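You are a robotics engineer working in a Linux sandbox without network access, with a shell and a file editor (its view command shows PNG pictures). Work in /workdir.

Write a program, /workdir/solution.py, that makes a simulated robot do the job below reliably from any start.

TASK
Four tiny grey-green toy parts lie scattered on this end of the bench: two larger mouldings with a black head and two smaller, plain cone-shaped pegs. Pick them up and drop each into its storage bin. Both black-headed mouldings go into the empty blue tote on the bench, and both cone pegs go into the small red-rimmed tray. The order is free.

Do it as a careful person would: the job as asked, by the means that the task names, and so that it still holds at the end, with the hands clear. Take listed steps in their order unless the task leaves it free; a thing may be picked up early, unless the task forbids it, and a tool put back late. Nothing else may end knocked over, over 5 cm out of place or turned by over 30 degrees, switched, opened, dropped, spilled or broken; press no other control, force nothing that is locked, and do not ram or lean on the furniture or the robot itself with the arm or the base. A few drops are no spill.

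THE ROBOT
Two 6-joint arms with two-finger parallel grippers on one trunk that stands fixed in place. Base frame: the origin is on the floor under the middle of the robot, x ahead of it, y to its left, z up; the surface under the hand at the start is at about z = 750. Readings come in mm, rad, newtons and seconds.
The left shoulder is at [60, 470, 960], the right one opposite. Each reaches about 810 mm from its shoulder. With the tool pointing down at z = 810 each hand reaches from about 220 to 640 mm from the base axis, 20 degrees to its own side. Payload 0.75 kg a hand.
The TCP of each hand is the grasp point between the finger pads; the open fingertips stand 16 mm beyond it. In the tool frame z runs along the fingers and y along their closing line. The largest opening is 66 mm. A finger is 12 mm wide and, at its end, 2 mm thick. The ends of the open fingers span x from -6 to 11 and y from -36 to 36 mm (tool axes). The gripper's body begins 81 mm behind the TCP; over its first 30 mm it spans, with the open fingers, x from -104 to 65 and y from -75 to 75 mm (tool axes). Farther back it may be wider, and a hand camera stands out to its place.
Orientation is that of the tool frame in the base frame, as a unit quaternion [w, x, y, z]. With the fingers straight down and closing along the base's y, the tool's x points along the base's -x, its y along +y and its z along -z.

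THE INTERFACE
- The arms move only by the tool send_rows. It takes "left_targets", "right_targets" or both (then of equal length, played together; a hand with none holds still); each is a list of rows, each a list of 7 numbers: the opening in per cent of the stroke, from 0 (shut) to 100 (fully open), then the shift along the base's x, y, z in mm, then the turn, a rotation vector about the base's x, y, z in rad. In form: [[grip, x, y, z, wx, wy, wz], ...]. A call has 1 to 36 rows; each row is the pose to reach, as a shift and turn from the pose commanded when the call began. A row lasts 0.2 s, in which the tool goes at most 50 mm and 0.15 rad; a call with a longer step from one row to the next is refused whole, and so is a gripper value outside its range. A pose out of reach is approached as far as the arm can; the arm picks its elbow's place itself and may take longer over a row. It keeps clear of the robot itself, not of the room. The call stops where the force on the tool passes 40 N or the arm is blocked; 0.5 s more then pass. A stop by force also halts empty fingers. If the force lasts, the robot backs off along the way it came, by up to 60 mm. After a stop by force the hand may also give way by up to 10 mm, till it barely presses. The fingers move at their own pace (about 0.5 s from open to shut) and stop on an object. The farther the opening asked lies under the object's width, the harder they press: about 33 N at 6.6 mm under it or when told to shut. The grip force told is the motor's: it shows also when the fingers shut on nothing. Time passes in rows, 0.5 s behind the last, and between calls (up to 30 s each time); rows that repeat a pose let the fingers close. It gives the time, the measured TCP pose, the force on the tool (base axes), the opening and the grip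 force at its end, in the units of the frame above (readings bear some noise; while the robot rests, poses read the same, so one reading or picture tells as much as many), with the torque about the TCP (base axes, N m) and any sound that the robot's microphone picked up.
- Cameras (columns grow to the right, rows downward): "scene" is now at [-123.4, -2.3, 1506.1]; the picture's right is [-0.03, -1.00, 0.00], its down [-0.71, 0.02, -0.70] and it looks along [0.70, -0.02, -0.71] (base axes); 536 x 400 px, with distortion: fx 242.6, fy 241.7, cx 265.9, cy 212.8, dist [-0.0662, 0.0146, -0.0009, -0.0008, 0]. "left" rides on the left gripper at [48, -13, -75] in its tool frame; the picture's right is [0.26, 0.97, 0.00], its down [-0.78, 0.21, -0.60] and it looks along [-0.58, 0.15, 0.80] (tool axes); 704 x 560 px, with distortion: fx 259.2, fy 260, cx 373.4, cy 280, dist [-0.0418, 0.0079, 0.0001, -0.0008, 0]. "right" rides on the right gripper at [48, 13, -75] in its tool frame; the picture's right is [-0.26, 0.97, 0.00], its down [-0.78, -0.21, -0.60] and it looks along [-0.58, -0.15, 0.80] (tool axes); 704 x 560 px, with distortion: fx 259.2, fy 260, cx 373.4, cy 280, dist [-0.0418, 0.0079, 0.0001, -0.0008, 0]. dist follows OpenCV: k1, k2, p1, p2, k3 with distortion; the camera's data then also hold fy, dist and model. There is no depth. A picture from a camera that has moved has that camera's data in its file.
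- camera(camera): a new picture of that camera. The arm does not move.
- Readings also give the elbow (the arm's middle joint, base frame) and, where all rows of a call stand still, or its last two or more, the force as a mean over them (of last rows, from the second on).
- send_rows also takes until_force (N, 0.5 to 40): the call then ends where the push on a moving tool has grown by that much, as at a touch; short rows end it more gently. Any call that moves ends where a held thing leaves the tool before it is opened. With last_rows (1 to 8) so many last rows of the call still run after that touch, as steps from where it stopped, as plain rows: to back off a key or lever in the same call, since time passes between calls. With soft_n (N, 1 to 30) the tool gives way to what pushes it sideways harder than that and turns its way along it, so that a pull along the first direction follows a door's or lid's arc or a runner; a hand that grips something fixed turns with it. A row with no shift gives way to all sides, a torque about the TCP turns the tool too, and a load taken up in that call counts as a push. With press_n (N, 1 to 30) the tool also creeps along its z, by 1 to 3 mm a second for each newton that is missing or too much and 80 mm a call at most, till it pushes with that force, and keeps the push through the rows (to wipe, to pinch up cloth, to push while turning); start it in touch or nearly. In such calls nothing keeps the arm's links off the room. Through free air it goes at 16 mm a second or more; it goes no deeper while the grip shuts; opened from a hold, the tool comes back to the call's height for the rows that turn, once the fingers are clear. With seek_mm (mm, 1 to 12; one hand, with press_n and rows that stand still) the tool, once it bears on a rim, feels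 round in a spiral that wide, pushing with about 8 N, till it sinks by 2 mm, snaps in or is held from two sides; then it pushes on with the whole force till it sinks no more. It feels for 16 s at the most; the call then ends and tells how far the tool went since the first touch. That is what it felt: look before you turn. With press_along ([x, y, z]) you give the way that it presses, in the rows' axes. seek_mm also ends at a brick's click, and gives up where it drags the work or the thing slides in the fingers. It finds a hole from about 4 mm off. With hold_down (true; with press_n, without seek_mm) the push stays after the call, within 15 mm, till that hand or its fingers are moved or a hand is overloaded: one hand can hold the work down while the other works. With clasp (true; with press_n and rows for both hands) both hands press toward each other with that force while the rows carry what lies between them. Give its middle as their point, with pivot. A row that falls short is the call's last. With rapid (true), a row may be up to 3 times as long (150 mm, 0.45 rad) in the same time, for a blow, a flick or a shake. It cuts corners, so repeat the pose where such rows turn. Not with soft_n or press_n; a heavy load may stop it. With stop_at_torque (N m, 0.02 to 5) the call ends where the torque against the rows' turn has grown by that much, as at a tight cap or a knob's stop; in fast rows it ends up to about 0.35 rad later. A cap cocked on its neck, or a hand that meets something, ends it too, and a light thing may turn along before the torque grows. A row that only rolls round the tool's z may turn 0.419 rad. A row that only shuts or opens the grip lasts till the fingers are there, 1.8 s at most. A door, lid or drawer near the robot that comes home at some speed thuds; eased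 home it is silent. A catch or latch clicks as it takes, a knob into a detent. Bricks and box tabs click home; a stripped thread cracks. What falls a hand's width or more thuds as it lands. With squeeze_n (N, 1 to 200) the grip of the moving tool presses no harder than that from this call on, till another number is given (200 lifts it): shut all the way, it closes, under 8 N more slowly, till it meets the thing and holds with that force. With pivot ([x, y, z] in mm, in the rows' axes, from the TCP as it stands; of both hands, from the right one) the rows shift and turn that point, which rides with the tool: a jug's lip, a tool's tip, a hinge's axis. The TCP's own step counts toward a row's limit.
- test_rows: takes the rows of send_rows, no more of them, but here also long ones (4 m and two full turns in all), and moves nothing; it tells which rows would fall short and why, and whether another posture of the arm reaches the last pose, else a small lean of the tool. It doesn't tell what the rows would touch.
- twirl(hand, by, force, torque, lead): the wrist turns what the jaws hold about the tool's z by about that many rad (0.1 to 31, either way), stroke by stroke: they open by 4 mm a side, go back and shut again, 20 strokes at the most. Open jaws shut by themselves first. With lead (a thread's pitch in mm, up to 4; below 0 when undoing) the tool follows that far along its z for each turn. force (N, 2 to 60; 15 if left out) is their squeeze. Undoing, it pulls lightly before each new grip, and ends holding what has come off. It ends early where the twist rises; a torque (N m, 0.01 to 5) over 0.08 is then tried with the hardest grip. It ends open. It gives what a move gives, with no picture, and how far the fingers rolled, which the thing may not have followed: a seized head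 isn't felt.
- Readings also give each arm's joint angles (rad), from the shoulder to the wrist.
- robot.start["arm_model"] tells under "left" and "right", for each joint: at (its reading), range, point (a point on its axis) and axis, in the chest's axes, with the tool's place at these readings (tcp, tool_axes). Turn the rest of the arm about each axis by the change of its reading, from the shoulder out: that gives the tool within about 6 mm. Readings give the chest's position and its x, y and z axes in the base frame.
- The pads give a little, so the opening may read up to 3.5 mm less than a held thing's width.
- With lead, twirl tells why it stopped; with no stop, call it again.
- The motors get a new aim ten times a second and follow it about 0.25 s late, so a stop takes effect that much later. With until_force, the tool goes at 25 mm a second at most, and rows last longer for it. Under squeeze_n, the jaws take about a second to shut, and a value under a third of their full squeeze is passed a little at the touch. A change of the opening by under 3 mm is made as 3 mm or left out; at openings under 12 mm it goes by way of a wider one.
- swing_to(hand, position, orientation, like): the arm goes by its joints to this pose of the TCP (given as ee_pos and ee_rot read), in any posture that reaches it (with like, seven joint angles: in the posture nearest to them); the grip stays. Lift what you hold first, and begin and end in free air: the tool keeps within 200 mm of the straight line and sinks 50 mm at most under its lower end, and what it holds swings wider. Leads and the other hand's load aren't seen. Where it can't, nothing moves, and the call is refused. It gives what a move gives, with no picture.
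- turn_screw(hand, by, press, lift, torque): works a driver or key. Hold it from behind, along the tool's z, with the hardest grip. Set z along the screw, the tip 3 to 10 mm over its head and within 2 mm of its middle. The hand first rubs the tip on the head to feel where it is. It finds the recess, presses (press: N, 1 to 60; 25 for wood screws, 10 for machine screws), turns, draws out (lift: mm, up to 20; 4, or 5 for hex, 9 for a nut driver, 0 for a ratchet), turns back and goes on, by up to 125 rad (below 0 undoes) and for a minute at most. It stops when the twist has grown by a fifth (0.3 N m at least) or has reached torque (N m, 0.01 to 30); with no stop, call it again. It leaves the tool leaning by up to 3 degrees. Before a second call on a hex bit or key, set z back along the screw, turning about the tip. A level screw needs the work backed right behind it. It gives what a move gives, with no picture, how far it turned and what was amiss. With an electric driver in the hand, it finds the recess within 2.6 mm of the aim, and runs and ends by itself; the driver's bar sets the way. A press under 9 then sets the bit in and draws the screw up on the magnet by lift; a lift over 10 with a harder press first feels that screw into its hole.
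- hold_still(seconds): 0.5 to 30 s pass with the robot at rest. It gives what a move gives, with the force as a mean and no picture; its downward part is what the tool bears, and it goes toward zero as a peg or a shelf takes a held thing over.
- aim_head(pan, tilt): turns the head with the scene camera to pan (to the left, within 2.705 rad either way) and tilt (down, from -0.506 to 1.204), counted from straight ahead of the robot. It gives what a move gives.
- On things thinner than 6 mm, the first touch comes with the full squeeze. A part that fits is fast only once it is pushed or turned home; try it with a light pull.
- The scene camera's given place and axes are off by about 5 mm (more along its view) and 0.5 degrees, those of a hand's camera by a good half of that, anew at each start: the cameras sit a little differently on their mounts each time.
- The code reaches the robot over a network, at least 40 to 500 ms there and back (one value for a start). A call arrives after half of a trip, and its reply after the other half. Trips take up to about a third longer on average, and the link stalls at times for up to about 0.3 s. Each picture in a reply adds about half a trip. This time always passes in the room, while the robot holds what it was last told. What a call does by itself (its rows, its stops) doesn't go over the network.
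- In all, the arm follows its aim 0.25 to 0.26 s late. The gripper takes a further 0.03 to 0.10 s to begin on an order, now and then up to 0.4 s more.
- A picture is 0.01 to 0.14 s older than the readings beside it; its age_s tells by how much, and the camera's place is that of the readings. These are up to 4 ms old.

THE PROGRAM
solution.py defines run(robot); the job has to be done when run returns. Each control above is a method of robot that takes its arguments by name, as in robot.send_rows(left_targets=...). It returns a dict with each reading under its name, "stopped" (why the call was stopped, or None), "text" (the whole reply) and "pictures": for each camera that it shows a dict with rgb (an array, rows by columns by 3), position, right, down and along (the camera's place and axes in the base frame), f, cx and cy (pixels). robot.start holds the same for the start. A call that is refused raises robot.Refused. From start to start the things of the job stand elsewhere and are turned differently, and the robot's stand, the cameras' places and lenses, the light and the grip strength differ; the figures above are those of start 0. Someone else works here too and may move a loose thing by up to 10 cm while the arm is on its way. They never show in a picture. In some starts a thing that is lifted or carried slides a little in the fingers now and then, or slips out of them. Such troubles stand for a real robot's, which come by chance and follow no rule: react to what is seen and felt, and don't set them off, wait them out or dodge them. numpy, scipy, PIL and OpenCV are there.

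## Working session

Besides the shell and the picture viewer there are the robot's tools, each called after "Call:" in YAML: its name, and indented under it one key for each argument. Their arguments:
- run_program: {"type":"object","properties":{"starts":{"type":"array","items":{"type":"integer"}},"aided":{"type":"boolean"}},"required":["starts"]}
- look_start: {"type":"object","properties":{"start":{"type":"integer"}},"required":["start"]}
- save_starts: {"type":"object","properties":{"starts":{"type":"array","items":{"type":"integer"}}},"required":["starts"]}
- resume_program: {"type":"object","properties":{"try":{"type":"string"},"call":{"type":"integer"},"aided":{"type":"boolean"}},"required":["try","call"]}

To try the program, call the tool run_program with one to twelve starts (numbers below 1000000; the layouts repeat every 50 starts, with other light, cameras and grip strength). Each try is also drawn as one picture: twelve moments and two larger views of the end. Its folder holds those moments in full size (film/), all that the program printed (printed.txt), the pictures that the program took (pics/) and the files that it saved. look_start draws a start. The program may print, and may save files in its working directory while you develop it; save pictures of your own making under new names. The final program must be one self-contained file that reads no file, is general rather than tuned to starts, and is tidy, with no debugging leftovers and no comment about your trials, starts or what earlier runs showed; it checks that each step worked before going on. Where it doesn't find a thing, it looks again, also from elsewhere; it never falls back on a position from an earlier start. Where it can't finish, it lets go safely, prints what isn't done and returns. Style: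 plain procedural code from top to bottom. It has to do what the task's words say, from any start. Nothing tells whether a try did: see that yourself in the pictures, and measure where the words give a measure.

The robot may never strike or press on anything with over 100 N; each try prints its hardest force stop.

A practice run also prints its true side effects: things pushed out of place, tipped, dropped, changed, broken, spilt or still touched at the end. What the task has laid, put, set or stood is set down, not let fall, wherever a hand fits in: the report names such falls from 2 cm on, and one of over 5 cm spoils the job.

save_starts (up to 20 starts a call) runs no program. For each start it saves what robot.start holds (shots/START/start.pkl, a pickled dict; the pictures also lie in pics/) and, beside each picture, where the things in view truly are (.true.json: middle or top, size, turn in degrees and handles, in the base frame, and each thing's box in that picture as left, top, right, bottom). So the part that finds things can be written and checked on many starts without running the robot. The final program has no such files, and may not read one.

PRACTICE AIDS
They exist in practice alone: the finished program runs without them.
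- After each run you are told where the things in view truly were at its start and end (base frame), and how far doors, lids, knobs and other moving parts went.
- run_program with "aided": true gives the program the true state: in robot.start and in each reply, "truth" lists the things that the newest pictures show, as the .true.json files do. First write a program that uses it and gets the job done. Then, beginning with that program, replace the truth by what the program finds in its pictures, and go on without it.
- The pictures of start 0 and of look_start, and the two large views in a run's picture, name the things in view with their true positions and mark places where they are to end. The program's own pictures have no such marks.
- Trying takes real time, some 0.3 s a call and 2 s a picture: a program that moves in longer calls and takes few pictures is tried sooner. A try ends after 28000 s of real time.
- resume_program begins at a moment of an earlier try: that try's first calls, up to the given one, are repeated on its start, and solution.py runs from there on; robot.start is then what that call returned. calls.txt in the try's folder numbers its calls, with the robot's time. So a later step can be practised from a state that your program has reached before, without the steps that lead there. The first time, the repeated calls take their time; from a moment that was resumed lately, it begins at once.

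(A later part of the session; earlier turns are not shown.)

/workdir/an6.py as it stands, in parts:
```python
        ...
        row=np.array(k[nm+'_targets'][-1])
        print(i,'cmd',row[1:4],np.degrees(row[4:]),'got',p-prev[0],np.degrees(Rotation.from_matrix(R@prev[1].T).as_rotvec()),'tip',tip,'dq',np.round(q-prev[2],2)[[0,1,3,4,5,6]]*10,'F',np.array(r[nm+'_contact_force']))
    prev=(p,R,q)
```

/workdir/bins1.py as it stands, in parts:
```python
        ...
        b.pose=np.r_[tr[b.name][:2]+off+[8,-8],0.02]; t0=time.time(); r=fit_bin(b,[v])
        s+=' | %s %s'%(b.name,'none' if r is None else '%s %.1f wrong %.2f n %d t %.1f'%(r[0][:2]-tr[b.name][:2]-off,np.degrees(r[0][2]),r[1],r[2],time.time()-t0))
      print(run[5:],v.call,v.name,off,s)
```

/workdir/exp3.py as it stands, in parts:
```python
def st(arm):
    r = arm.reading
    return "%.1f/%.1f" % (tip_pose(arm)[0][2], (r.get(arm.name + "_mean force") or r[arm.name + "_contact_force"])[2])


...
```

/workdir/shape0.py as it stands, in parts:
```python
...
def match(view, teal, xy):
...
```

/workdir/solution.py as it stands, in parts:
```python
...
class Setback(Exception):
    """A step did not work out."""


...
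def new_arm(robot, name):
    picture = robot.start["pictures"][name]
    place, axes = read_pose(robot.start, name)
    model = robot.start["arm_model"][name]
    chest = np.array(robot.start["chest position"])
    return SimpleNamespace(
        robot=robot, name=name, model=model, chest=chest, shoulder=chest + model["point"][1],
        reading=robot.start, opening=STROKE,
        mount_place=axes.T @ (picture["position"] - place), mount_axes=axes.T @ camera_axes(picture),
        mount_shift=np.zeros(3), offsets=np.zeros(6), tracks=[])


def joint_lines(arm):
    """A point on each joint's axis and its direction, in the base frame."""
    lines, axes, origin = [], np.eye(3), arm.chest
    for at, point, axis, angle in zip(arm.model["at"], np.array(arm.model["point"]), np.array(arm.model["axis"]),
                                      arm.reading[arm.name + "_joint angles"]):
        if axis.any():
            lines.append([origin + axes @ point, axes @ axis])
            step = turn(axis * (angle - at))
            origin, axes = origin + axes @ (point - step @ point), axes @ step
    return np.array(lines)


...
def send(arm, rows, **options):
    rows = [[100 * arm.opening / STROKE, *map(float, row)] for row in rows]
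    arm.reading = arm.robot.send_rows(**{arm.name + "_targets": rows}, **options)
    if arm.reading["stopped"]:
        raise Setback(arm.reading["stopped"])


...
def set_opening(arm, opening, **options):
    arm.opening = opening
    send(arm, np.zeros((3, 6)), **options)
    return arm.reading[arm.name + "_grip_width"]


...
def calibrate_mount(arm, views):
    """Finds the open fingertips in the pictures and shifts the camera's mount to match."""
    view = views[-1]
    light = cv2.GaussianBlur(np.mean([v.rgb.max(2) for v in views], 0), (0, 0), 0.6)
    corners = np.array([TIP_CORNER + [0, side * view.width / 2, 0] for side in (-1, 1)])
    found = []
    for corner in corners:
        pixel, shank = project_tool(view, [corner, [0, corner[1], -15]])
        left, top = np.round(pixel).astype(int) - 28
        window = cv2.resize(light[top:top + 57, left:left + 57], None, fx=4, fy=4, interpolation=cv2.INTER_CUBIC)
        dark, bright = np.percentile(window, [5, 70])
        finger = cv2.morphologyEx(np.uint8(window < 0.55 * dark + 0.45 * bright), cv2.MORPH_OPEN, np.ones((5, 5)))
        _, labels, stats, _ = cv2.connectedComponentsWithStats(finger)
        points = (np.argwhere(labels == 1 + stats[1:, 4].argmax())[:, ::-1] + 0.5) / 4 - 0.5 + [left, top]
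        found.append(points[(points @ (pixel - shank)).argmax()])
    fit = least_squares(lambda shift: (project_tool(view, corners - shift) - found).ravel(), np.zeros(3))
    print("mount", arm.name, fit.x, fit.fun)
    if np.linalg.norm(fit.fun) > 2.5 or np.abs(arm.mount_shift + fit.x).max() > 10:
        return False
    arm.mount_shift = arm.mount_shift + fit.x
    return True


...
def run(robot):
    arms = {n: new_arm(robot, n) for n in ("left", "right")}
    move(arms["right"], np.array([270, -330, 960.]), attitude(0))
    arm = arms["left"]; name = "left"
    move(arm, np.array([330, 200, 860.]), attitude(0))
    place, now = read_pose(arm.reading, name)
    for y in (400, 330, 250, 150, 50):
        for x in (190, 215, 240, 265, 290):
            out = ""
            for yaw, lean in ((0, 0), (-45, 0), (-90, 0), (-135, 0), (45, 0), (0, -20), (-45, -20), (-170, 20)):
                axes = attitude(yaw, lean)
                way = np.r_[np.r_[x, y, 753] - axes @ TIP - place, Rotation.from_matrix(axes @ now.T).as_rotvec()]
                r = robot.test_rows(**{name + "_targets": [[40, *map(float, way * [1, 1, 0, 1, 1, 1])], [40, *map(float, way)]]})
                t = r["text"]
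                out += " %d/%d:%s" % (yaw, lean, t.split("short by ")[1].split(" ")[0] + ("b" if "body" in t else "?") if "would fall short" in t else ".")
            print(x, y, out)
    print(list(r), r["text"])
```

Call:
run_program:
  starts: [0]
  aided: true

```text
start 0: the program ran to its end; ended at 101 s after 202 calls; force stops 0; side effects: none; picture: runs/009_start0/film.png
truly, at the start (base frame, mm): black-headed moulding middle [416.0, 101.0, 757.0], turned -11.0 degrees; empty blue tote middle [526.0, -79.0, 786.0], turned -90.0 degrees; black-headed moulding middle [385.0, -114.0, 757.0], turned -48.0 degrees; cone peg middle [323.0, 180.0, 755.0], turned -90.0 degrees; small red tray middle [501.0, 213.0, 763.0], turned -90.0 degrees; cone peg middle [308.0, 254.0, 755.0], turned -20.0 degrees; red stop button of the right fume booth middle [458.0, 548.0, 985.0], slid to -0.0 (shut 0.0, open 4.0); green start button of the right fume booth middle [458.0, 554.0, 898.0], slid to -0.0 (shut 0.0, open 4.0); fan speed knob of the right fume booth middle [455.0, 548.0, 820.0], turned to 0.0 degrees (shut 0.0, open 120.0)
truly, at the end (base frame, mm): black-headed moulding middle [416.0, 101.0, 757.0], turned -11.0 degrees; empty blue tote middle [526.0, -79.0, 786.0], turned -90.0 degrees; black-headed moulding middle [385.0, -114.0, 757.0], turned -48.0 degrees; cone peg middle [323.0, 180.0, 755.0], turned -90.0 degrees; small red tray middle [501.0, 213.0, 763.0], turned -90.0 degrees; cone peg middle [308.0, 254.0, 755.0], turned -20.0 degrees; fan speed knob of the right fume booth middle [455.0, 548.0, 820.0], turned to 0.0 degrees (shut 0.0, open 120.0); green start button of the right fume booth middle [458.0, 554.0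, 898.0], slid to -0.0 (shut 0.0, open 4.0); red stop button of the right fume booth middle [458.0, 548.0, 985.0], slid to -0.0 (shut 0.0, open 4.0)
truly, parts that move: red stop button of the right fume booth slides from 0 (shut) to 4 (open) mm: -0 at the start, -0 to -0 on the way, -0 at the end; green start button of the right fume booth slides from 0 (shut) to 4 (open) mm: -0 at the start, -0 to -0 on the way, -0 at the end; fan speed knob of the right fume booth turns from 0 (shut) to 120 (open) degrees: 0 at the start, 0 to 0 on the way, 0 at the end
190 400  0/0:72.0b -45/0:85.0b -90/0:10.0b -135/0:12.0b 45/0:16.0b 0/-20:. -45/-20:87.0b -170/20:80.0b
215 400  0/0:. -45/0:66.0b -90/0:86.0b -135/0:85.0b 45/0:85.0b 0/-20:. -45/-20:48.0b -170/20:.
240 400  0/0:. -45/0:. -90/0:19.0b -135/0:19.0b 45/0:17.0b 0/-20:. -45/-20:. -170/20:.
265 400  0/0:. -45/0:. -90/0:. -135/0:. 45/0:. 0/-20:. -45/-20:. -170/20:.
290 400  0/0:. -45/0:. -90/0:. -135/0:. 45/0:. 0/-20:. -45/-20:. -170/20:.
190 330  0/0:63.0b -45/0:85.0b -90/0:83.0b -135/0:82.0b 45/0:85.0b 0/-20:. -45/-20:87.0b -170/20:80.0b
215 330  0/0:. -45/0:66.0b -90/0:83.0b -135/0:66.0b 45/0:66.0b 0/-20:. -45/-20:47.0b -170/20:.
240 330  0/0:. -45/0:. -90/0:19.0b -135/0:19.0b 45/0:16.0b 0/-20:. -45/-20:. -170/20:.
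265 330  0/0:. -45/0:. -90/0:. -135/0:. 45/0:. 0/-20:. -45/-20:. -170/20:.
290 330  0/0:. -45/0:. -90/0:. -135/0:. 45/0:. 0/-20:. -45/-20:. -170/20:.
190 250  0/0:63.0b -45/0:85.0b -90/0:83.0b -135/0:82.0b 45/0:85.0b 0/-20:. -45/-20:87.0b -170/20:80.0b
215 250  0/0:. -45/0:66.0b -90/0:83.0b -135/0:66.0b 45/0:66.0b 0/-20:. -45/-20:46.0b -170/20:.
240 250  0/0:. -45/0:. -90/0:19.0b -135/0:19.0b 45/0:. 0/-20:. -45/-20:. -170/20:.
265 250  0/0:. -45/0:. -90/0:. -135/0:. 45/0:. 0/-20:. -45/-20:. -170/20:.
290 250  0/0:. -45/0:. -90/0:. -135/0:. 45/0:. 0/-20:. -45/-20:. -170/20:.
190 150  0/0:63.0b -45/0:85.0b -90/0:83.0b -135/0:82.0b 45/0:85.0b 0/-20:. -45/-20:87.0b -170/20:80.0b
215 150  0/0:. -45/0:66.0b -90/0:83.0b -135/0:66.0b 45/0:66.0b 0/-20:. -45/-20:47.0b -170/20:.
240 150  0/0:. -45/0:. -90/0:18.0b -135/0:19.0b 45/0:. 0/-20:. -45/-20:. -170/20:.
265 150  0/0:. -45/0:. -90/0:. -135/0:. 45/0:. 0/-20:. -45/-20:. -170/20:.
290 150  0/0:. -45/0:. -90/0:. -135/0:. 45/0:. 0/-20:. -45/-20:. -170/20:.
190 50  0/0:63.0b -45/0:85.0b -90/0:83.0b -135/0:82.0b 45/0:85.0b 0/-20:. -45/-20:87.0b -170/20:80.0b
215 50  0/0:. -45/0:66.0b -90/0:83.0b -135/0:65.0b 45/0:66.0b 0/-20:. -45/-20:47.0b -170/20:.
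240 50  0/0:. -45/0:. -90/0:19.0b -135/0:19.0b 45/0:. 0/-20:. -45/-20:. -170/20:.
265 50  0/0:. -45/0:. -90/0:. -135/0:. 45/0:. 0/-20:. -45/-20:. -170/20:.
290 50  0/0:. -45/0:. -90/0:. -135/0:. 45/0:. 0/-20:. -45/-20:. -170/20:.
['stopped', 'text', 'every row is in reach', 'truth', 'pictures'] every row is in reach
```

```bash
cd /workdir && cat > main.py <<'E'
"""Puts the two black-headed mouldings into the blue tote and the two cone pegs into the red-rimmed tray.

Lengths are in mm. A hand's pose is the place of the middle of its fingertips and its axes, in the base frame.
"""
from itertools import product
from types import SimpleNamespace

import cv2
import numpy as np
from scipy.optimize import least_squares
from scipy.spatial.transform import Rotation

# The bench
MAT_Z = 753.0
PART_Z = 756.5
RELEASE_Z = 766.0
EACH_KIND = 2
ROUNDS = 8

# The robot; points of the hand are in its tool frame
STROKE = 66.0
GRIP_OPENING = 28.0
SQUEEZE_N = 7
WRIST_REACH = 555.0
TRUNK_FRONT = 136.0
TIP = np.array([3.5, 0.0, 15.5])
TIP_CORNER = np.array([8.5, 0.0, 15.5])
WRIST = np.array([0.0, 0.0, -200.0])
DOWN = np.diag([-1.0, 1.0, -1.0])
FINGER = np.array([(-56, -28, 28, 25), (-10, -12, 14, 10), (15.5, -2.5, 9, 2.5)])  # z, least x, most x, thickness

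# The parts as they lie: convex pieces, each the hull of discs (x, y, height, radius); x points to the head or pin
SHAPES = {
    "moulding": [[(-4.8, 0, 4, 3.6), (-1.1, 2.9, 4, 3.3), (-1.1, -2.9, 4, 3.3), (-1.1, 2.9, 1, 3), (-1.1, -2.9, 1, 3)],
                 [(4.8, 0, 6.5, 2.8)]],
    "peg": [[(-5.3, 4.5, 3, 0.9), (-5.3, -4.5, 3, 0.9), (-5, 0, 5.5, 0.9), (-5.8, 0, 0.5, 0.9),
             (1.5, 1.6, 2, 0.9), (1.5, -1.6, 2, 0.9)],
            [(1.5, 0, 2, 0.9), (5.6, 0, 1.2, 0.9)]],
}
# How poor a grip is, by the angle between the closing line and the part's x: a peg is best held from base to pin
GRIP_COST = {"moulding": ([0, 30, 60, 90], [0.6, 1.2, 1.0, 0]), "peg": ([0, 20, 45, 70, 90], [0, 4, 12, 12, 7])}
LEAN_COST = {"moulding": 0.05, "peg": 0.25}
PATCH_MM = 0.25
CIRCLE = np.c_[np.cos(np.arange(12) * np.pi / 6), np.sin(np.arange(12) * np.pi / 6)]


class Setback(Exception):
    """A step did not work out."""


# ---------------------------------------------------------------- poses and motion

def turn(vector):
    return Rotation.from_rotvec(vector).as_matrix()


def turn_between(axes, goal):
    return Rotation.from_matrix(goal @ axes.T).as_rotvec()


def attitude(yaw, lean=0.0):
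    """Tool axes with the fingers down, tipped forward by lean and then turned by yaw (degrees)."""
    return turn([0, 0, np.radians(yaw)]) @ turn([0, -np.radians(lean), 0]) @ DOWN


def distance(a, b):
    return np.linalg.norm(np.subtract(a, b), axis=-1)


def read_pose(reading, name):
    w, x, y, z = reading[name + "_ee_rot"]
    return np.array(reading[name + "_ee_pos"], float), Rotation.from_quat([x, y, z, w]).as_matrix()


def camera_axes(picture):
    return Rotation.from_matrix(np.array([picture["right"], picture["down"], picture["along"]]).T).as_matrix()


def new_arm(robot, name, side):
    picture = robot.start["pictures"][name]
    place, axes = read_pose(robot.start, name)
    model = robot.start["arm_model"][name]
    chest = np.array(robot.start["chest position"])
    return SimpleNamespace(
        robot=robot, name=name, side=side, model=model, chest=chest, shoulder=chest + model["point"][1],
        reading=robot.start, opening=STROKE, parked=False, cast=np.zeros(2), offsets=np.zeros(6), tracks=[],
        mount_place=axes.T @ (picture["position"] - place), mount_axes=axes.T @ camera_axes(picture),
        mount_shift=np.zeros(3), mount_known=False)


def joint_lines(arm):
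    """A point on each joint's axis and its direction, in the base frame."""
    lines, axes, origin = [], np.eye(3), arm.chest
    for at, point, axis, angle in zip(arm.model["at"], np.array(arm.model["point"]), np.array(arm.model["axis"]),
                                      arm.reading[arm.name + "_joint angles"]):
        if axis.any():
            lines.append([origin + axes @ point, axes @ axis])
            step = turn(axis * (angle - at))
            origin, axes = origin + axes @ (point - step @ point), axes @ step
    return np.array(lines)


def pose_error(lines, offsets):
    """The rigid motion (turn, shift) from a read pose to the true one, given the joints' offsets."""
    axes, shift = np.eye(3), np.zeros(3)
    for j in reversed(range(6)):
        point, step = lines[..., j, 0, :], turn(lines[..., j, 1, :] * offsets[j])
        axes, shift = step @ axes, point + (step @ (shift - point)[..., None])[..., 0]
    return axes, shift


def tip_pose(arm):
    place, axes = read_pose(arm.reading, arm.name)
    error, shift = pose_error(joint_lines(arm), arm.offsets)
    return error @ (place + axes @ TIP) + shift, error @ axes


def row_to(arm, tip, axes):
    """The shift and turn that take the hand from where it is to this pose."""
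    place, now = read_pose(arm.reading, arm.name)
    error, shift = pose_error(joint_lines(arm), arm.offsets)
    axes, tip = error.T @ axes, error.T @ (tip - shift)
    return np.r_[tip - axes @ TIP - place, turn_between(now, axes)]


def targets(arm, rows):
    return {arm.name + "_targets": [[100 * arm.opening / STROKE, *map(float, row)] for row in rows]}


def send(arm, rows):
    arm.parked = False
    arm.reading = arm.robot.send_rows(**targets(arm, rows), squeeze_n=SQUEEZE_N)
    if arm.reading["stopped"]:
        raise Setback(arm.reading["stopped"])


def move(arm, tip, axes, step=25.0):
    row = row_to(arm, tip, axes)
    count = int(np.clip(np.ceil(max(np.linalg.norm(row[:3]) / step, np.linalg.norm(row[3:]) / 0.1)), 1, 34))
    send(arm, [row * min(1, i / count) for i in range(1, count + 3)])


def reach(arm, tip, axes, step=25.0):
    """Moves to a pose, and again where friction has left the hand short of it."""
    for _ in range(4):
        move(arm, tip, axes, step)
        miss = distance(tip_pose(arm)[0], tip)
        if miss < 9:
            return
    if miss > 20:
        raise Setback(f"the {arm.name} hand stays {miss:.0f} mm short of its aim")


def set_opening(arm, opening):
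    arm.opening = opening
    send(arm, np.zeros((3, 6)))
    return grip_width(arm)


def grip_width(arm):
    return arm.reading[arm.name + "_grip_width"]


def push_down(arm):
    return arm.reading.get(arm.name + "_mean force", arm.reading[arm.name + "_contact_force"])[2]


# ---------------------------------------------------------------- pictures

def take_view(robot, camera):
    picture = robot.camera(camera=camera)["pictures"][camera]
    logs = np.log(cv2.GaussianBlur(picture["rgb"].astype(np.float32), (0, 0), 0.6) + 12)
    return SimpleNamespace(
        red=logs[..., 0], green=logs[..., 1], blue=logs[..., 2], clear=np.ones(logs.shape[:2], bool),
        lens=np.array([[picture["f"], 0, picture["cx"]], [0, picture["fy"], picture["cy"]], [0, 0, 1]]),
        dist=np.array(picture["dist"], float), place=np.array(picture["position"], float), axes=camera_axes(picture))


def look(arm):
    """A picture from the hand's camera, with its corrected pose and a mask of what the fingers leave clear."""
    view = take_view(arm.robot, arm.name)
    view.lines, view.width = joint_lines(arm), grip_width(arm)
    view.read_axes = view.axes @ arm.mount_axes.T
    view.read_place = view.place - view.read_axes @ arm.mount_place
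    correct_view(arm, view)
    clear = np.uint8(view.clear)
    for side in (-1, 1):
        pixels = project_tool(view, finger_points(view.width, side, FINGER[:, 0]))
        end = pixels[-4:].mean(0)
        outline = np.vstack([pixels, end + 4 * (pixels[:-4] - end)]).clip(-9000, 9000)
        cv2.fillConvexPoly(clear, cv2.convexHull(np.int32(outline)), 0)
    view.clear = cv2.erode(clear, np.ones((3, 3)), borderValue=0) > 0
    return view


def correct_view(arm, view):
    error, shift = pose_error(view.lines, arm.offsets)
    view.tool_place, view.tool_axes = error @ view.read_place + shift, error @ view.read_axes
    view.place = view.tool_place + view.tool_axes @ (arm.mount_place + arm.mount_shift)
    view.axes = view.tool_axes @ arm.mount_axes
    return view


def project(view, points):
    local = (np.reshape(points, (-1, 3)) - view.place) @ view.axes
    x, y = (local[:, :2] / np.maximum(local[:, 2:], 1e-3)).T
    k1, k2, p1, p2, k3 = view.dist
    r = x * x + y * y
    gain = 1 + r * (k1 + r * (k2 + r * k3))
    bent = np.c_[x * gain + 2 * p1 * x * y + p2 * (r + 2 * x * x), y * gain + p1 * (r + 2 * y * y) + 2 * p2 * x * y]
    return bent * np.diag(view.lens)[:2] + view.lens[:2, 2]


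def project_tool(view, points):
    return project(view, view.tool_place + np.reshape(points, (-1, 3)) @ view.tool_axes.T)


def rays_of(view, pixels):
    flat = cv2.undistortPoints(np.reshape(pixels, (-1, 1, 2)).astype(float), view.lens, view.dist)[:, 0]
    return np.c_[flat, np.ones(len(flat))]


def on_plane(view, rays, z):
    rays = rays @ view.axes.T
    return view.place[:2] + rays[..., :2] * (z - view.place[2]) / np.minimum(rays[..., 2:], -1e-6)


def top_view(view, image, centre, radius):
    """The image as seen from straight above, in a square round this place at the parts' height."""
    steps = np.arange(-radius, radius + PATCH_MM / 2, PATCH_MM)
    x, y = np.meshgrid(centre[0] + steps, centre[1] + steps)
    pixels = project(view, np.dstack([x, y, np.full_like(x, PART_Z)])).reshape(len(x), len(x), 2)
    return cv2.remap(np.float32(image), np.float32(pixels.clip(-9000, 9000)), None, cv2.INTER_LINEAR)


# ---------------------------------------------------------------- calibration

def calibrate_mount(arm, views):
    """Finds the open fingertips in the pictures and shifts the camera's mount to match."""
    view = correct_view(arm, views[-1])
    light = np.mean([np.exp(np.max([v.red, v.green, v.blue], 0)) for v in views], 0)
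    corners = np.array([TIP_CORNER + [0, side * view.width / 2, 0] for side in (-1, 1)])
    found = []
    for corner in corners:
        pixel, shank = project_tool(view, [corner, [0, corner[1], -15]])
        left, top = np.round(pixel).astype(int) - 28
        window = cv2.resize(light[top:top + 57, left:left + 57], None, fx=4, fy=4, interpolation=cv2.INTER_CUBIC)
        dark, bright = np.percentile(window, [5, 70])
        finger = cv2.morphologyEx(np.uint8(window < 0.55 * dark + 0.45 * bright), cv2.MORPH_OPEN, np.ones((5, 5)))
        count, labels, stats, _ = cv2.connectedComponentsWithStats(finger)
        if count < 2:
            return
        points = (np.argwhere(labels == 1 + stats[1:, 4].argmax())[:, ::-1] + 0.5) / 4 - 0.5 + [left, top]
        found.append(points[(points @ (pixel - shank)).argmax()])
    fit = least_squares(lambda shift: (project_tool(view, corners - shift) - found).ravel(), np.zeros(3))
    dbg("mount", arm.name, fit.x, fit.fun)
    if np.linalg.norm(fit.fun) < 2.5 and np.abs(fit.x).max() < 10:
        arm.mount_shift, arm.mount_known = fit.x, True


def calibrate_joints(arm):
    """Fits the joints' offsets so that all sightings of a part that lay still meet at one place on the mat."""
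    tracks = [track for track in arm.tracks if len(track) > 1][-12:]
    if not tracks:
        return
    sightings = [s for track in tracks for s in track]
    owner = np.repeat(np.arange(len(tracks)), [len(track) for track in tracks])
    lines = np.array([s.view.lines for s in sightings])
    origins = np.array([s.view.read_place + s.view.read_axes @ (arm.mount_place + arm.mount_shift) for s in sightings])
    rays = np.array([s.view.read_axes @ arm.mount_axes @ s.ray for s in sightings])
    spread = np.radians([1.0, 0.8, 0.8, 3.0, 2.0, 3.0])

    def misfit(x):
        error, shift = pose_error(lines, x * spread)
        origin, ray = (error @ origins[..., None])[..., 0] + shift, (error @ rays[..., None])[..., 0]
        depth = (PART_Z - origin[:, 2]) / ray[:, 2]
        spots = origin[:, :2] + ray[:, :2] * depth[:, None]
        weights = 1 / (0.8 + 0.004 * depth / -ray[:, 2])
        means = np.array([np.average(spots[owner == k], 0, weights[owner == k] ** 2) for k in range(len(tracks))])
        return np.r_[((spots - means[owner]) * weights[:, None]).ravel(), x]

    fit = least_squares(misfit, arm.offsets / spread, loss="soft_l1")
    arm.offsets = fit.x * spread
    dbg("joints", arm.name, np.degrees(arm.offsets).round(1), len(sightings), fit.fun[:-6].std().round(2))


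# ---------------------------------------------------------------- finding the parts

def teal_map(arm, view):
    """How much of the parts' grey-green each pixel shows, with the camera's colour cast taken out."""
    cyan, blue = view.green - view.red, view.blue - view.green
    grey = view.clear & (view.green > np.log(80)) & (view.green < np.log(240)) & (abs(cyan) < 0.25) & (abs(blue) < 0.3)
    if grey.sum() > 40000:
        arm.cast = np.array([np.median(cyan[grey]), np.median(blue[grey])])
    cyan, blue = cyan - arm.cast[0], blue - arm.cast[1]
    return np.clip(cyan - 1.5 * np.maximum(blue, 0), 0, None) * (view.green > np.log(34)) * (blue < 0.4)


def silhouette(kind, heading, slope):
    image = np.zeros((97, 97), np.uint8)
    axes = turn([0, 0, np.radians(heading)])[:2, :2]
    for piece in SHAPES[kind]:
        points = np.vstack([axes @ [x, y] + slope * (MAT_Z + h - PART_Z) + r * CIRCLE for x, y, h, r in piece])
        cv2.fillConvexPoly(image, cv2.convexHull(np.int32(8 * (points / PATCH_MM + 48))), 255, cv2.LINE_AA, 3)
    return np.float32(image)


def match_shape(view, patch, centre, kind):
    """The score, heading and place of the best fit of this kind's silhouette to a top view."""
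    way = np.r_[centre, PART_Z] - view.place
    blur = np.linalg.norm(way) / view.lens[0, 0] / PATCH_MM
    fits = []
    for heading in range(0, 360, 5):
        template = cv2.GaussianBlur(silhouette(kind, heading, way[:2] / -way[2]), (0, 0), blur)
        scores = cv2.matchTemplate(patch, template, cv2.TM_CCOEFF_NORMED)
        _, score, _, at = cv2.minMaxLoc(scores)
        fits.append(SimpleNamespace(score=score, heading=heading, xy=centre + (np.array(at) - len(scores) // 2) * PATCH_MM))
    return max(fits, key=lambda fit: fit.score)


def find_parts(arm, view):
    """Sightings of all parts that lie in full view. Their moulding_lead is above 0 for a moulding, below for a peg."""
    teal = teal_map(arm, view) * view.clear
    _, _, stats, centres = cv2.connectedComponentsWithStats(np.uint8(teal > 0.08))
    sightings = []
    for k in np.argsort(-stats[1:, 4]) + 1:
        centre = on_plane(view, rays_of(view, centres[k]), PART_Z)[0]
        if stats[k, 4] < 10 or centre[0] < TRUNK_FRONT or any(distance(centre, s.xy) < 10 for s in sightings):
            continue
        if distance(centre, view.place[:2]) > 1.4 * (view.place[2] - PART_Z):
            continue
        patch = top_view(view, teal, centre, 16)
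        radius = np.hypot(*np.indices(patch.shape) - len(patch) // 2) * PATCH_MM
        contrast = np.percentile(patch[radius < 8], 85) - np.median(patch[radius > 12])
        if contrast < 0.07 or top_view(view, view.clear, centre, 16)[radius < 9].mean() < 0.97:
            continue
        fits = {kind: match_shape(view, patch, centre, kind) for kind in SHAPES}
        best = max(fits.values(), key=lambda fit: fit.score)
        dbg("   blob", best.xy, "d %.0f con %.2f" % (distance(np.r_[centre, PART_Z], view.place), contrast), *["%s %.2f %d" % (k[0], f.score, f.heading) for k, f in fits.items()])
        if best.score > 0.8:
            ray = (np.r_[best.xy, PART_Z] - view.place) @ view.axes
            sightings.append(SimpleNamespace(
                view=view, xy=best.xy, ray=ray / np.linalg.norm(ray), range=np.linalg.norm(ray), score=best.score,
                headings={kind: fit.heading for kind, fit in fits.items()},
                moulding_lead=fits["moulding"].score - fits["peg"].score))
    return sightings


def spot_of(arm, sighting):
    return on_plane(correct_view(arm, sighting.view), sighting.ray, PART_Z)


# ---------------------------------------------------------------- finding the bins

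def new_bins():
    """Each kind's bin. Its sections (z, half width, half length) outline what is blue or red on it."""
    tote = SimpleNamespace(name="tote", half=np.array([100, 155]), rim=822, wall=22, band=None, pose=None,
                           sections=np.array([(821, 100, 155), (808, 100, 155), (794, 95, 152), (780, 92, 152),
                                              (766, 89, 152), (753, 86, 155)]))
    tray = SimpleNamespace(name="tray", half=np.array([55, 100]), rim=776, wall=10, band=3, pose=None,
                           sections=np.array([(775, 52, 97), (770, 53, 98)]))
    return {"moulding": tote, "peg": tray}


def outside(xy, pose, half):
    """Distance from a rectangle with round corners, negative inside it."""
    c, s = np.cos(pose[2]), np.sin(pose[2])
    q = np.abs((xy - pose[:2]) @ [[c, -s], [s, c]]) - half + 13
    return np.linalg.norm(np.maximum(q, 0), axis=-1) + np.minimum(q.max(-1), 0) - 13


def in_bin(box, xy):
    return outside(xy, box.pose, box.half) < -5


def bin_pixels(box, view):
    """1 where a pixel has the bin's colour, -1 where it surely has not, else 0."""
    red, green, blue = view.red, view.green, view.blue
    if box.name == "tote":
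        coloured, plain = (blue - red > 0.55) & (blue - green > 0.3) & (blue > np.log(55)), blue - red < 0.4
    else:
        coloured, plain = (red - green > 0.25) & (red - blue > 0.2) & (red > np.log(70)), red - green < 0.12
    return (1 * coloured - (plain & (green > np.log(75)))) * view.clear


def fit_bin(box, views, stride=3):
    """Moves the bin's pose to where its outline explains the pictures; tells how far, or None if it is not seen."""
    spots, signs = [], []
    for view in views:
        sign = bin_pixels(box, view)[::stride, ::stride]
        rays = rays_of(view, np.argwhere(np.ones(sign.shape))[:, ::-1] * stride)
        spot = np.array([on_plane(view, rays, z) for z in box.sections[:, 0]])
        near = (sign.ravel() != 0) & (outside(spot[0], box.pose, box.half) < 125)
        spots.append(spot[:, near])
        signs.append(sign.ravel()[near])
    spots, signs = np.concatenate(spots, 1), np.concatenate(signs)
    if (signs > 0).sum() < 60:
        return None
    old = box.pose

    def misfit(pose, every=1):
        gap = outside(spots[:, ::every], pose, box.sections[:, None, 1:])
        gap = (gap if box.band is None else abs(gap) - box.band).min(0)
        return np.r_[np.maximum(gap * signs[::every], 0), (pose - old) * [0.3, 0.3, 150]]

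    starts = [old + [x, y, 0] for x, y in product(range(-120, 121, 15), repeat=2)]
    start = min(starts, key=lambda pose: np.log1p((misfit(pose, 1 + len(signs) // 2500) / 10) ** 2).sum())
    fit = least_squares(misfit, start, loss="cauchy", f_scale=4, x_scale=[1, 1, 0.01])
    dbg("   bin", box.name, fit.x * [1, 1, 57.3], "from", old * [1, 1, 57.3], "wrong %.2f n %d" % ((fit.fun > 6).sum() / (signs > 0).sum(), (signs > 0).sum()))
    if (fit.fun > 6).sum() > 0.25 * (signs > 0).sum():
        return None
    box.pose = fit.x
    return distance(old[:2], fit.x[:2])


def find_bins(job):
    """Finds both bins with the head's camera, turning the head if one is not in sight."""
    for aim in (None, (0.0, 0.8), (0.3, 0.7), (-0.3, 0.7)):
        if aim:
            job.robot.aim_head(pan=aim[0], tilt=aim[1])
        view = take_view(job.robot, "scene")
        rays = rays_of(view, np.argwhere(view.clear)[:, ::-1])
        found = 0
        for box in job.bins.values():
            spots = on_plane(view, rays[bin_pixels(box, view).ravel() > 0], box.rim - 10)
            spots = spots[(abs(spots - [530, 50]) < [230, 420]).all(1)]
            if len(spots):
                box.pose = np.r_[np.median(spots, 0), 0]
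                found += fit_bin(box, [view], 1) is not None
        if found == len(job.bins):
            return
    raise Setback("the tote and the tray were not both found")


# ---------------------------------------------------------------- room and reach

def finger_points(opening, side, levels):
    sections = np.array([np.interp(levels, FINGER[:, 0], column) for column in FINGER.T[1:]]).T
    return np.array([(x, side * (opening / 2 + y), z) for z, (least, most, thick) in zip(levels, sections)
                     for x in (least, most) for y in (0, thick)])


def hand_points(tips, axes, opening=GRIP_OPENING):
    """Points on the fingers, the gripper's body, its rail and the camera, for each of these poses."""
    fingers = [finger_points(opening, side, np.linspace(15.5, -81, 13)) for side in (-1, 1)]
    body = list(product(np.linspace(-104, 65, 11), np.linspace(-75, 75, 9), [-81]))
    others = [(0, -100, -120), (0, 100, -120), *product([64], [-35, 0, 35], [-62])]
    return np.asarray(tips)[..., None, :] + (np.vstack([*fingers, body, others]) - TIP) @ np.swapaxes(axes, -1, -2)


def from_wall(box, points):
    return abs(outside(points[..., :2], box.pose, box.half) + box.wall / 2) - box.wall / 2


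def room_for(job, tips, axes, parts=()):
    """The least gap between the hand and the bins, the trunk or these parts, for each pose."""
    points = hand_points(tips, axes)
    gaps = [points[..., 0] - TRUNK_FRONT]
    gaps += [np.maximum(from_wall(box, points), points[..., 2] - box.rim) for box in job.bins.values()]
    gaps += [np.maximum(distance(points[..., :2], part.xy) - 4, points[..., 2] - MAT_Z) for part in parts]
    return np.min(gaps, 0).min(-1)


def wrist_from_shoulder(arm, tips, axes):
    return tips + axes @ (WRIST - TIP) - arm.shoulder


def stretch(arm, tips, axes):
    """How far the wrist lies beyond its easy reach."""
    return np.linalg.norm(wrist_from_shoulder(arm, tips, axes), axis=-1) - WRIST_REACH


def best_poses(job, arm, tips, axes, costs, parts):
    """The poses that the arm reaches with room to spare, best first."""
    tips, axes = np.array(tips), np.array(axes)
    room, over = room_for(job, tips, axes, parts), stretch(arm, tips, axes)
    costs = costs + 0.3 * np.maximum(20 - room, 0) + 0.05 * np.maximum(over + 25, 0)
    return [SimpleNamespace(tip=tips[k], axes=axes[k], cost=costs[k], room=room[k])
            for k in np.argsort(costs) if room[k] > 5 and over[k] < 10]


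def first_in_reach(arm, poses):
    for pose in poses[:40:2]:
        rows = [row_to(arm, pose.tip + [0, 0, rise], pose.axes) for rise in (100, 0)]
        if "would fall short" not in arm.robot.test_rows(**targets(arm, rows))["text"]:
            return pose
    raise Setback(f"the {arm.name} hand has no clear way there")


def grips(job, arm, part):
    """The ways for this arm to grip the part."""
    now = tip_pose(arm)[1]
    tips, axes, costs = [], [], []
    for twist, lean in product(range(-90, 90, 5), (0, 8, 15, 22, 30, 36, -10, -20)):
        middle = -27 * arm.side
        yaw = middle + (part.headings[part.kind] + twist - middle) % 180 - 90
        if abs(yaw - middle) < 88:
            ahead = turn([0, 0, np.radians(yaw)])[:2, 0] * 7 * np.sin(np.radians(lean))
            tips.append(np.r_[part.xy + ahead, MAT_Z])
            axes.append(attitude(yaw, lean))
            costs.append(np.interp(abs(twist), *GRIP_COST[part.kind]) + LEAN_COST[part.kind] * max(lean, -1.5 * lean)
                         + 0.2 * np.linalg.norm(turn_between(now, axes[-1])))
    return best_poses(job, arm, tips, axes, np.array(costs), [p for p in job.parts if p is not part])


def releases(job, arm, part, spots, middle, heights):
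    """The ways for this arm to let the part go at one of these spots, best near the middle and low."""
    others = [p for p in job.parts if p is not part]
    outward = np.degrees(np.arctan2(*(middle - arm.shoulder[:2])[::-1]))
    tips, axes, costs = [], [], []
    for yaw, lean in product(outward + np.array([0, -20, 20]), (0, 10, 20, 30, 38)):
        pose = attitude(yaw, lean)
        for spot, z in product(spots, heights):
            tips.append(np.r_[spot, z])
            axes.append(pose)
            crowding = sum(max(35 - distance(spot, p.xy), 0) for p in others)
            costs.append(0.015 * distance(spot, middle) + 0.03 * lean + 0.1 * (z - heights[0]) + 0.15 * crowding)
    return best_poses(job, arm, tips, axes, np.array(costs), others)


def bin_releases(job, arm, part):
    box = job.bins[part.kind]
    steps = np.array(list(product(np.linspace(-1, 1, 5), np.linspace(-1, 1, 7)))) * (box.half - box.wall - 32)
    spots = box.pose[:2] + steps @ turn([0, 0, box.pose[2]])[:2, :2].T
    return releases(job, arm, part, spots, box.pose[:2], [RELEASE_Z, RELEASE_Z + 9, RELEASE_Z + 18])


def handover_releases(job, arm, part):
    """The ways to set the part down in front of the bins, where the other arm reaches it."""
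    other = job.arms[job.arms[0] is arm]
    middle = np.array([front_of_bins(job) - 110, 0])
    spots = [spot for spot in middle + list(product(range(-40, 41, 20), range(-150, 151, 25)))
             if stretch(other, np.r_[spot, MAT_Z], attitude(0)) < -15]
    return releases(job, arm, part, spots, middle, [MAT_Z + 6]) if spots else []


def front_of_bins(job):
    return min(box.pose[0] - box.half[0] for box in job.bins.values())


def travel(job, arm, tip, axes):
    """Goes up as far as the bins on the way require, across, and down to the pose."""
    here, now = tip_pose(arm)
    shares = np.linspace(0, 1, 25)[:, None]
    points = hand_points((here + shares * (tip - here)) * [1, 1, 0], turn(shares * turn_between(now, axes)) @ now, STROKE)
    tops = np.max([np.where(from_wall(box, points) < 20, box.rim, MAT_Z) for box in job.bins.values()], 0)
    safe_z = (tops - points[..., 2]).max() + 35
    if here[2] < safe_z - 5:
        reach(arm, np.r_[here[:2], safe_z], now, 12)
    reach(arm, np.r_[tip[:2], max(tip[2], safe_z)], axes)
    if tip[2] < safe_z - 5:
        move(arm, tip, axes, 12)


def park(arm):
    """Lifts the hand clear of everything and takes it to its own side."""
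    if not arm.parked:
        here, now = tip_pose(arm)
        if here[2] < 880:
            reach(arm, np.r_[here[:2], 890], now)
        arm.opening = STROKE
        reach(arm, np.array([280, 340 * arm.side, 960]), attitude(0))
        arm.parked = True


def make_way_for(job, arm):
    park(job.arms[job.arms[0] is arm])


# ---------------------------------------------------------------- taking stock

def viewpoints(job, arm, wide):
    """Poses from which to see this arm's half of the bench and into the bin on it."""
    x, y, _ = max((box.pose for box in job.bins.values()), key=lambda pose: pose[1] * arm.side)
    front = max(front_of_bins(job), 370)
    poses = [(front - 100, y, 960, 0, 0), (front - 60, y - 50, 900, 30, 0), (front - 100, y + 40, 870, -30, 0),
             (x - 10, y, 950, 0, 12)]
    if wide:
        poses += [(x + 60, y + 30 * arm.side, 960, 0, 30), (x, y - 140 * arm.side, 930, -30 * arm.side, 15),
                  (front - 20, y - 150 * arm.side, 900, 0, 0), (front - 130, y + 110 * arm.side, 930, 0, 0)]
    for *tip, yaw, lean in poses:
        tip, axes = np.array(tip, float), attitude(yaw, lean)
        while stretch(arm, tip, axes) > -5:
            tip[:2] -= 0.01 * wrist_from_shoulder(arm, tip, axes)[:2]
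        yield tip, axes


def survey(job, arm, wide):
    """Looks the arm's half of the bench over, calibrates the arm on what it sees and returns the parts' tracks."""
    make_way_for(job, arm)
    arm.opening = STROKE
    views, tracks = [], []
    for tip, axes in viewpoints(job, arm, wide):
        travel(job, arm, tip, axes)
        views.append(look(arm))
    if not arm.mount_known:
        calibrate_mount(arm, views[:3])
    for view in views:
        for sighting in find_parts(arm, correct_view(arm, view)):
            gaps = [distance(spot_of(arm, track[-1]), sighting.xy) if track[-1].view is not view else np.inf
                    for track in tracks]
            if min(gaps, default=np.inf) < 22:
                tracks[np.argmin(gaps)].append(sighting)
            else:
                tracks.append([sighting])
                arm.tracks.append(tracks[-1])
        calibrate_joints(arm)
    for box in job.bins.values():
        fit_bin(box, [correct_view(arm, view) for view in views], 4)
    for track in tracks:
        for sighting in track:
            sighting.xy = spot_of(arm, sighting)
    return tracks


def take_stock(job, wide):
    """Lists the parts afresh, with the kind, place and heading of each."""
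    groups = []
    for arm in job.arms:
        earlier = list(groups)
        for track in survey(job, arm, wide):
            same = [group for group in earlier if distance(group[0].xy, track[0].xy) < 24]
            if same:
                min(same, key=lambda group: distance(group[0].xy, track[0].xy)).extend(track)
            else:
                groups.append(list(track))
    job.parts = []
    for group in sorted(groups, key=lambda group: -sum(s.score for s in group))[:2 * EACH_KIND]:
        nearest = min(group, key=lambda s: s.range)
        lead = np.average([s.moulding_lead for s in group], weights=[s.score ** 8 / s.range ** 2 for s in group])
        job.parts.append(SimpleNamespace(xy=nearest.xy, headings=nearest.headings, moulding_lead=lead))
    job.parts.sort(key=lambda part: part.moulding_lead)
    for k, part in enumerate(job.parts):
        must_be_peg, must_be_moulding = len(job.parts) - k > EACH_KIND, k >= EACH_KIND
        part.kind = "moulding" if must_be_moulding or (part.moulding_lead > 0 and not must_be_peg) else "peg"
        dbg("PART", part.kind, part.xy, part.headings[part.kind], "lead %.2f" % part.moulding_lead, "stored" if stored(job, part) else "")


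def stored(job, part):
    return in_bin(job.bins[part.kind], part.xy)


# ---------------------------------------------------------------- moving one part

def follow_bins(job, view):
    """Refits the bins to a new picture and tells how far the one that shifted most did."""
    return max(fit_bin(box, [view]) or 0 for box in job.bins.values())


def follow_part(job, arm, part, view, within):
    """Finds the part again in a new picture."""
    others = [p.xy for p in job.parts if p is not part]
    sightings = [s for s in find_parts(arm, view) if distance(s.xy, part.xy) < within
                 and all(distance(s.xy, xy) > min(20, distance(s.xy, part.xy)) for xy in others)]
    if not sightings:
        return None
    sighting = min(sightings, key=lambda s: distance(s.xy, part.xy))
    part.xy, part.headings = sighting.xy, sighting.headings
    if sighting.score > 0.93 and abs(sighting.moulding_lead) > 0.11:
        part.kind = "moulding" if sighting.moulding_lead > 0 else "peg"
    return sighting


def choose_arm(job, part):
    """The arm that best grips the part and reaches its bin; else one that can pass it to the other."""
    choices = []
    for arm in job.arms:
        ways, ends = grips(job, arm, part), bin_releases(job, arm, part)
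        if ways:
            choices.append((ways[0].cost + (ends[0].cost if ends else 20), arm))
            dbg("   arm", arm.name, "grip %.1f" % ways[0].cost, "end %.1f" % ends[0].cost if ends else "no end")
    if not choices:
        raise Setback("neither hand fits in")
    return min(choices, key=lambda choice: choice[0])[1]


def line_up(job, arm, part):
    """Hovers over the part until a new picture bears the chosen grip out."""
    grip = first_in_reach(arm, grips(job, arm, part))
    for tries_left in (2, 1, 0):
        travel(job, arm, grip.tip + [0, 0, 95], grip.axes)
        view = look(arm)
        follow_bins(job, view)
        sighting = follow_part(job, arm, part, view, 130)
        if sighting is None:
            raise Setback("it is no longer where it was")
        better = first_in_reach(arm, grips(job, arm, part))
        same_turn = np.linalg.norm(turn_between(grip.axes, better.axes)) < 0.3
        dbg("grip", better.tip, Rotation.from_matrix(better.axes @ DOWN.T).as_euler("ZYX", degrees=True), "cost %.1f room %.0f" % (better.cost, better.room))
        if distance(better.tip, grip.tip) < 20 and (same_turn or not tries_left):
            return (better if same_turn else grip), sighting
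        grip = better
    raise Setback("it does not lie still")


def touch_down(arm, xy, axes):
    """Sinks in small steps, steering as it goes, till the fingertips touch; then takes the weight off them."""
    free = max(push_down(arm), 5)
    for _ in range(25):
        z = tip_pose(arm)[0][2]
        move(arm, np.r_[xy, z - 2], axes)
        dbg("   step", tip_pose(arm)[0] - np.r_[xy, 0], push_down(arm))
        if z - tip_pose(arm)[0][2] < 0.8 and push_down(arm) > free + 3:
            break
        if z < MAT_Z - 10:
            raise Setback("the fingers find no bench")
    for _ in range(5):
        send(arm, [[0, 0, 1.5, 0, 0, 0]] * 3)
        if push_down(arm) < free + 0.5:
            break
    dbg("   touch", tip_pose(arm)[0] - np.r_[xy, 0], push_down(arm))


def lower_onto(job, arm, part):
    """Brings the open fingers down on both sides of the part; tells whether it then lies right between them."""
    grip, sighting = line_up(job, arm, part)
    if stored(job, part):
        raise Setback("it already lies in its bin")
    aim = grip.tip[:2] - part.xy
    track = [sighting]
    arm.tracks.append(track)
    for height, within in ((60, 12), (32, 7), (15, 5)):
        move(arm, np.r_[part.xy + aim, MAT_Z + height], grip.axes, 12)
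        sighting = follow_part(job, arm, part, look(arm), within)
        if sighting is None:
            return False
        track.append(sighting)
        calibrate_joints(arm)
        part.xy = spot_of(arm, sighting)
    touch_down(arm, part.xy + aim, grip.axes)
    sighting = follow_part(job, arm, part, look(arm), 6)
    tip, axes = tip_pose(arm)
    across, along, _ = axes.T @ np.r_[part.xy + aim - tip[:2], 0]
    dbg("between", sighting is not None, "%.1f %.1f z %.1f" % (across, along, tip[2]))
    return sighting is not None and abs(across) < 3 and abs(along) < 4.5 and tip[2] < MAT_Z + 9


def check_held(arm):
    if not 1.5 < grip_width(arm) < 20:
        raise Setback("it is not in the fingers")


def pick_up(job, arm, part):
    arm.opening = GRIP_OPENING
    if not any(lower_onto(job, arm, part) for _ in range(4)):
        raise Setback("the fingers do not get round it")
    set_opening(arm, 0)
    dbg("shut", grip_width(arm))
    here, now = tip_pose(arm)
    move(arm, here + [0, 0, 45], now, 6)
    dbg("lifted", grip_width(arm))
    check_held(arm)


def put_down(job, arm, part):
    """Lets the part go just above the floor of its bin, or sets it down for the other arm."""
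    for _ in range(4):
        ends = bin_releases(job, arm, part) or handover_releases(job, arm, part)
        end = first_in_reach(arm, ends)
        dbg("end", end.tip, Rotation.from_matrix(end.axes @ DOWN.T).as_euler("ZYX", degrees=True), "cost %.1f room %.0f" % (end.cost, end.room))
        over = max([MAT_Z] + [box.rim for box in job.bins.values() if in_bin(box, end.tip[:2])]) + 40
        travel(job, arm, np.r_[end.tip[:2], over], end.axes)
        check_held(arm)
        if follow_bins(job, look(arm)) < 20 and room_for(job, end.tip, end.axes) > 4:
            break
    else:
        raise Setback("its bin does not stand still")
    for rise in (20, 8, 0):
        move(arm, end.tip + [0, 0, rise], end.axes, 10)
    check_held(arm)
    dbg("release", tip_pose(arm)[0], grip_width(arm), push_down(arm))
    set_opening(arm, GRIP_OPENING)
    part.xy = end.tip[:2]
    reach(arm, end.tip + [0, 0, 95], end.axes, 12)
    if follow_part(job, arm, part, look(arm), 60) is None:
        raise Setback("it is not seen where it was let go")


def let_go_safely(arm):
    """After a setback: lowers what the hand still holds till it touches down, and opens."""
    if arm.opening == 0 and grip_width(arm) > 1.5:
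        here, now = tip_pose(arm)
        move(arm, np.r_[here[:2], min(here[2], RELEASE_Z)], now, 5)
    set_opening(arm, GRIP_OPENING)


def put_away(job, part):
    for _ in range(2):
        arm = choose_arm(job, part)
        make_way_for(job, arm)
        dbg("FETCH", part.kind, part.xy, arm.name)
        try:
            pick_up(job, arm, part)
            put_down(job, arm, part)
        except Setback:
            let_go_safely(arm)
            raise
        if stored(job, part):
            return


def attempt(what, step, job, *arguments):
    try:
        step(job, *arguments)
        return True
    except (Setback, job.robot.Refused) as setback:
        print(f"{what}: {setback}")
        return False


def run(robot):
    job = SimpleNamespace(robot=robot, arms=[new_arm(robot, "left", 1), new_arm(robot, "right", -1)],
                          bins=new_bins(), parts=[])
    for arm in job.arms:
        attempt("Clearing the view", make_way_for, job, arm)
    if attempt("Looking for the bins", find_bins, job):
        wide, fruitless = False, 0
        for rounds_left in reversed(range(ROUNDS)):
            if not attempt("Looking for the parts", take_stock, job, wide):
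                continue
            loose = [part for part in job.parts if not stored(job, part)]
            wide = len(job.parts) < 2 * EACH_KIND and not loose
            fruitless += wide
            if not rounds_left or fruitless > 2 or not (loose or wide):
                break
            for part in sorted(loose, key=lambda part: -part.xy[1]):
                attempt(f"Putting a {part.kind} away", put_away, job, part)
    for arm in job.arms:
        attempt("Clearing the hands", make_way_for, job, arm)
    for kind, box in job.bins.items():
        count = sum(part.kind == kind and stored(job, part) for part in job.parts)
        print(f"{'Done' if count == EACH_KIND else 'Not done'}: {count} of {EACH_KIND} {kind}s seen in the {box.name}.")
E
cat > rec.py <<'E'


import pickle as _pickle, traceback as _tb, builtins as _b, time as _time
np.set_printoptions(precision=1, suppress=True, linewidth=200)
_inner = run


class _Rec:
    def __init__(s, robot):
        s._r = robot; s.start = robot.start; s.Refused = robot.Refused; s.log = [("start", {}, robot.start)]
    def __getattr__(s, n):
        f = getattr(s._r, n)
        def g(**k):
            r = f(**k)
            q = {a: b for a, b in r.items() if a != "text" or n == "test_rows"}
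            q["pictures"] = {c: {**p, "rgb": cv2.imencode(".png", np.ascontiguousarray(p["rgb"]))[1]} for c, p in r.get("pictures", {}).items()}
            s.log.append((n, k, q))
            if r.get("stopped"): dbg("   [stopped: %s]" % r["stopped"])
            if n == "test_rows" and "would fall" in r["text"]: dbg("   [test: %s]" % r["text"][:200])
            if "sound" in r.get("text", "").lower(): dbg("   [%s]" % [l for l in r["text"].split("\n") if "sound" in l.lower()])
            return r
        return g


def run(robot):
    rec = _Rec(robot)
    out = open("trace.txt", "w")
    def p(*a):
        _b.print("%3d" % (len(rec.log) - 1), *a, file=out); out.flush()
    def pr(*a):
        p("!!", *a); _b.print(*a)
    globals()["dbg"] = p; globals()["print"] = pr
    try:
        _inner(rec)
    except Exception:
        p(_tb.format_exc()); _b.print(_tb.format_exc())
    finally:
        p("cpu %.0f" % _time.process_time())
        _pickle.dump(rec.log, open("log.pkl", "wb"))
E
cat main.py rec.py > solution.py; python3 -c "import solution"
```

```text
(no output)
```

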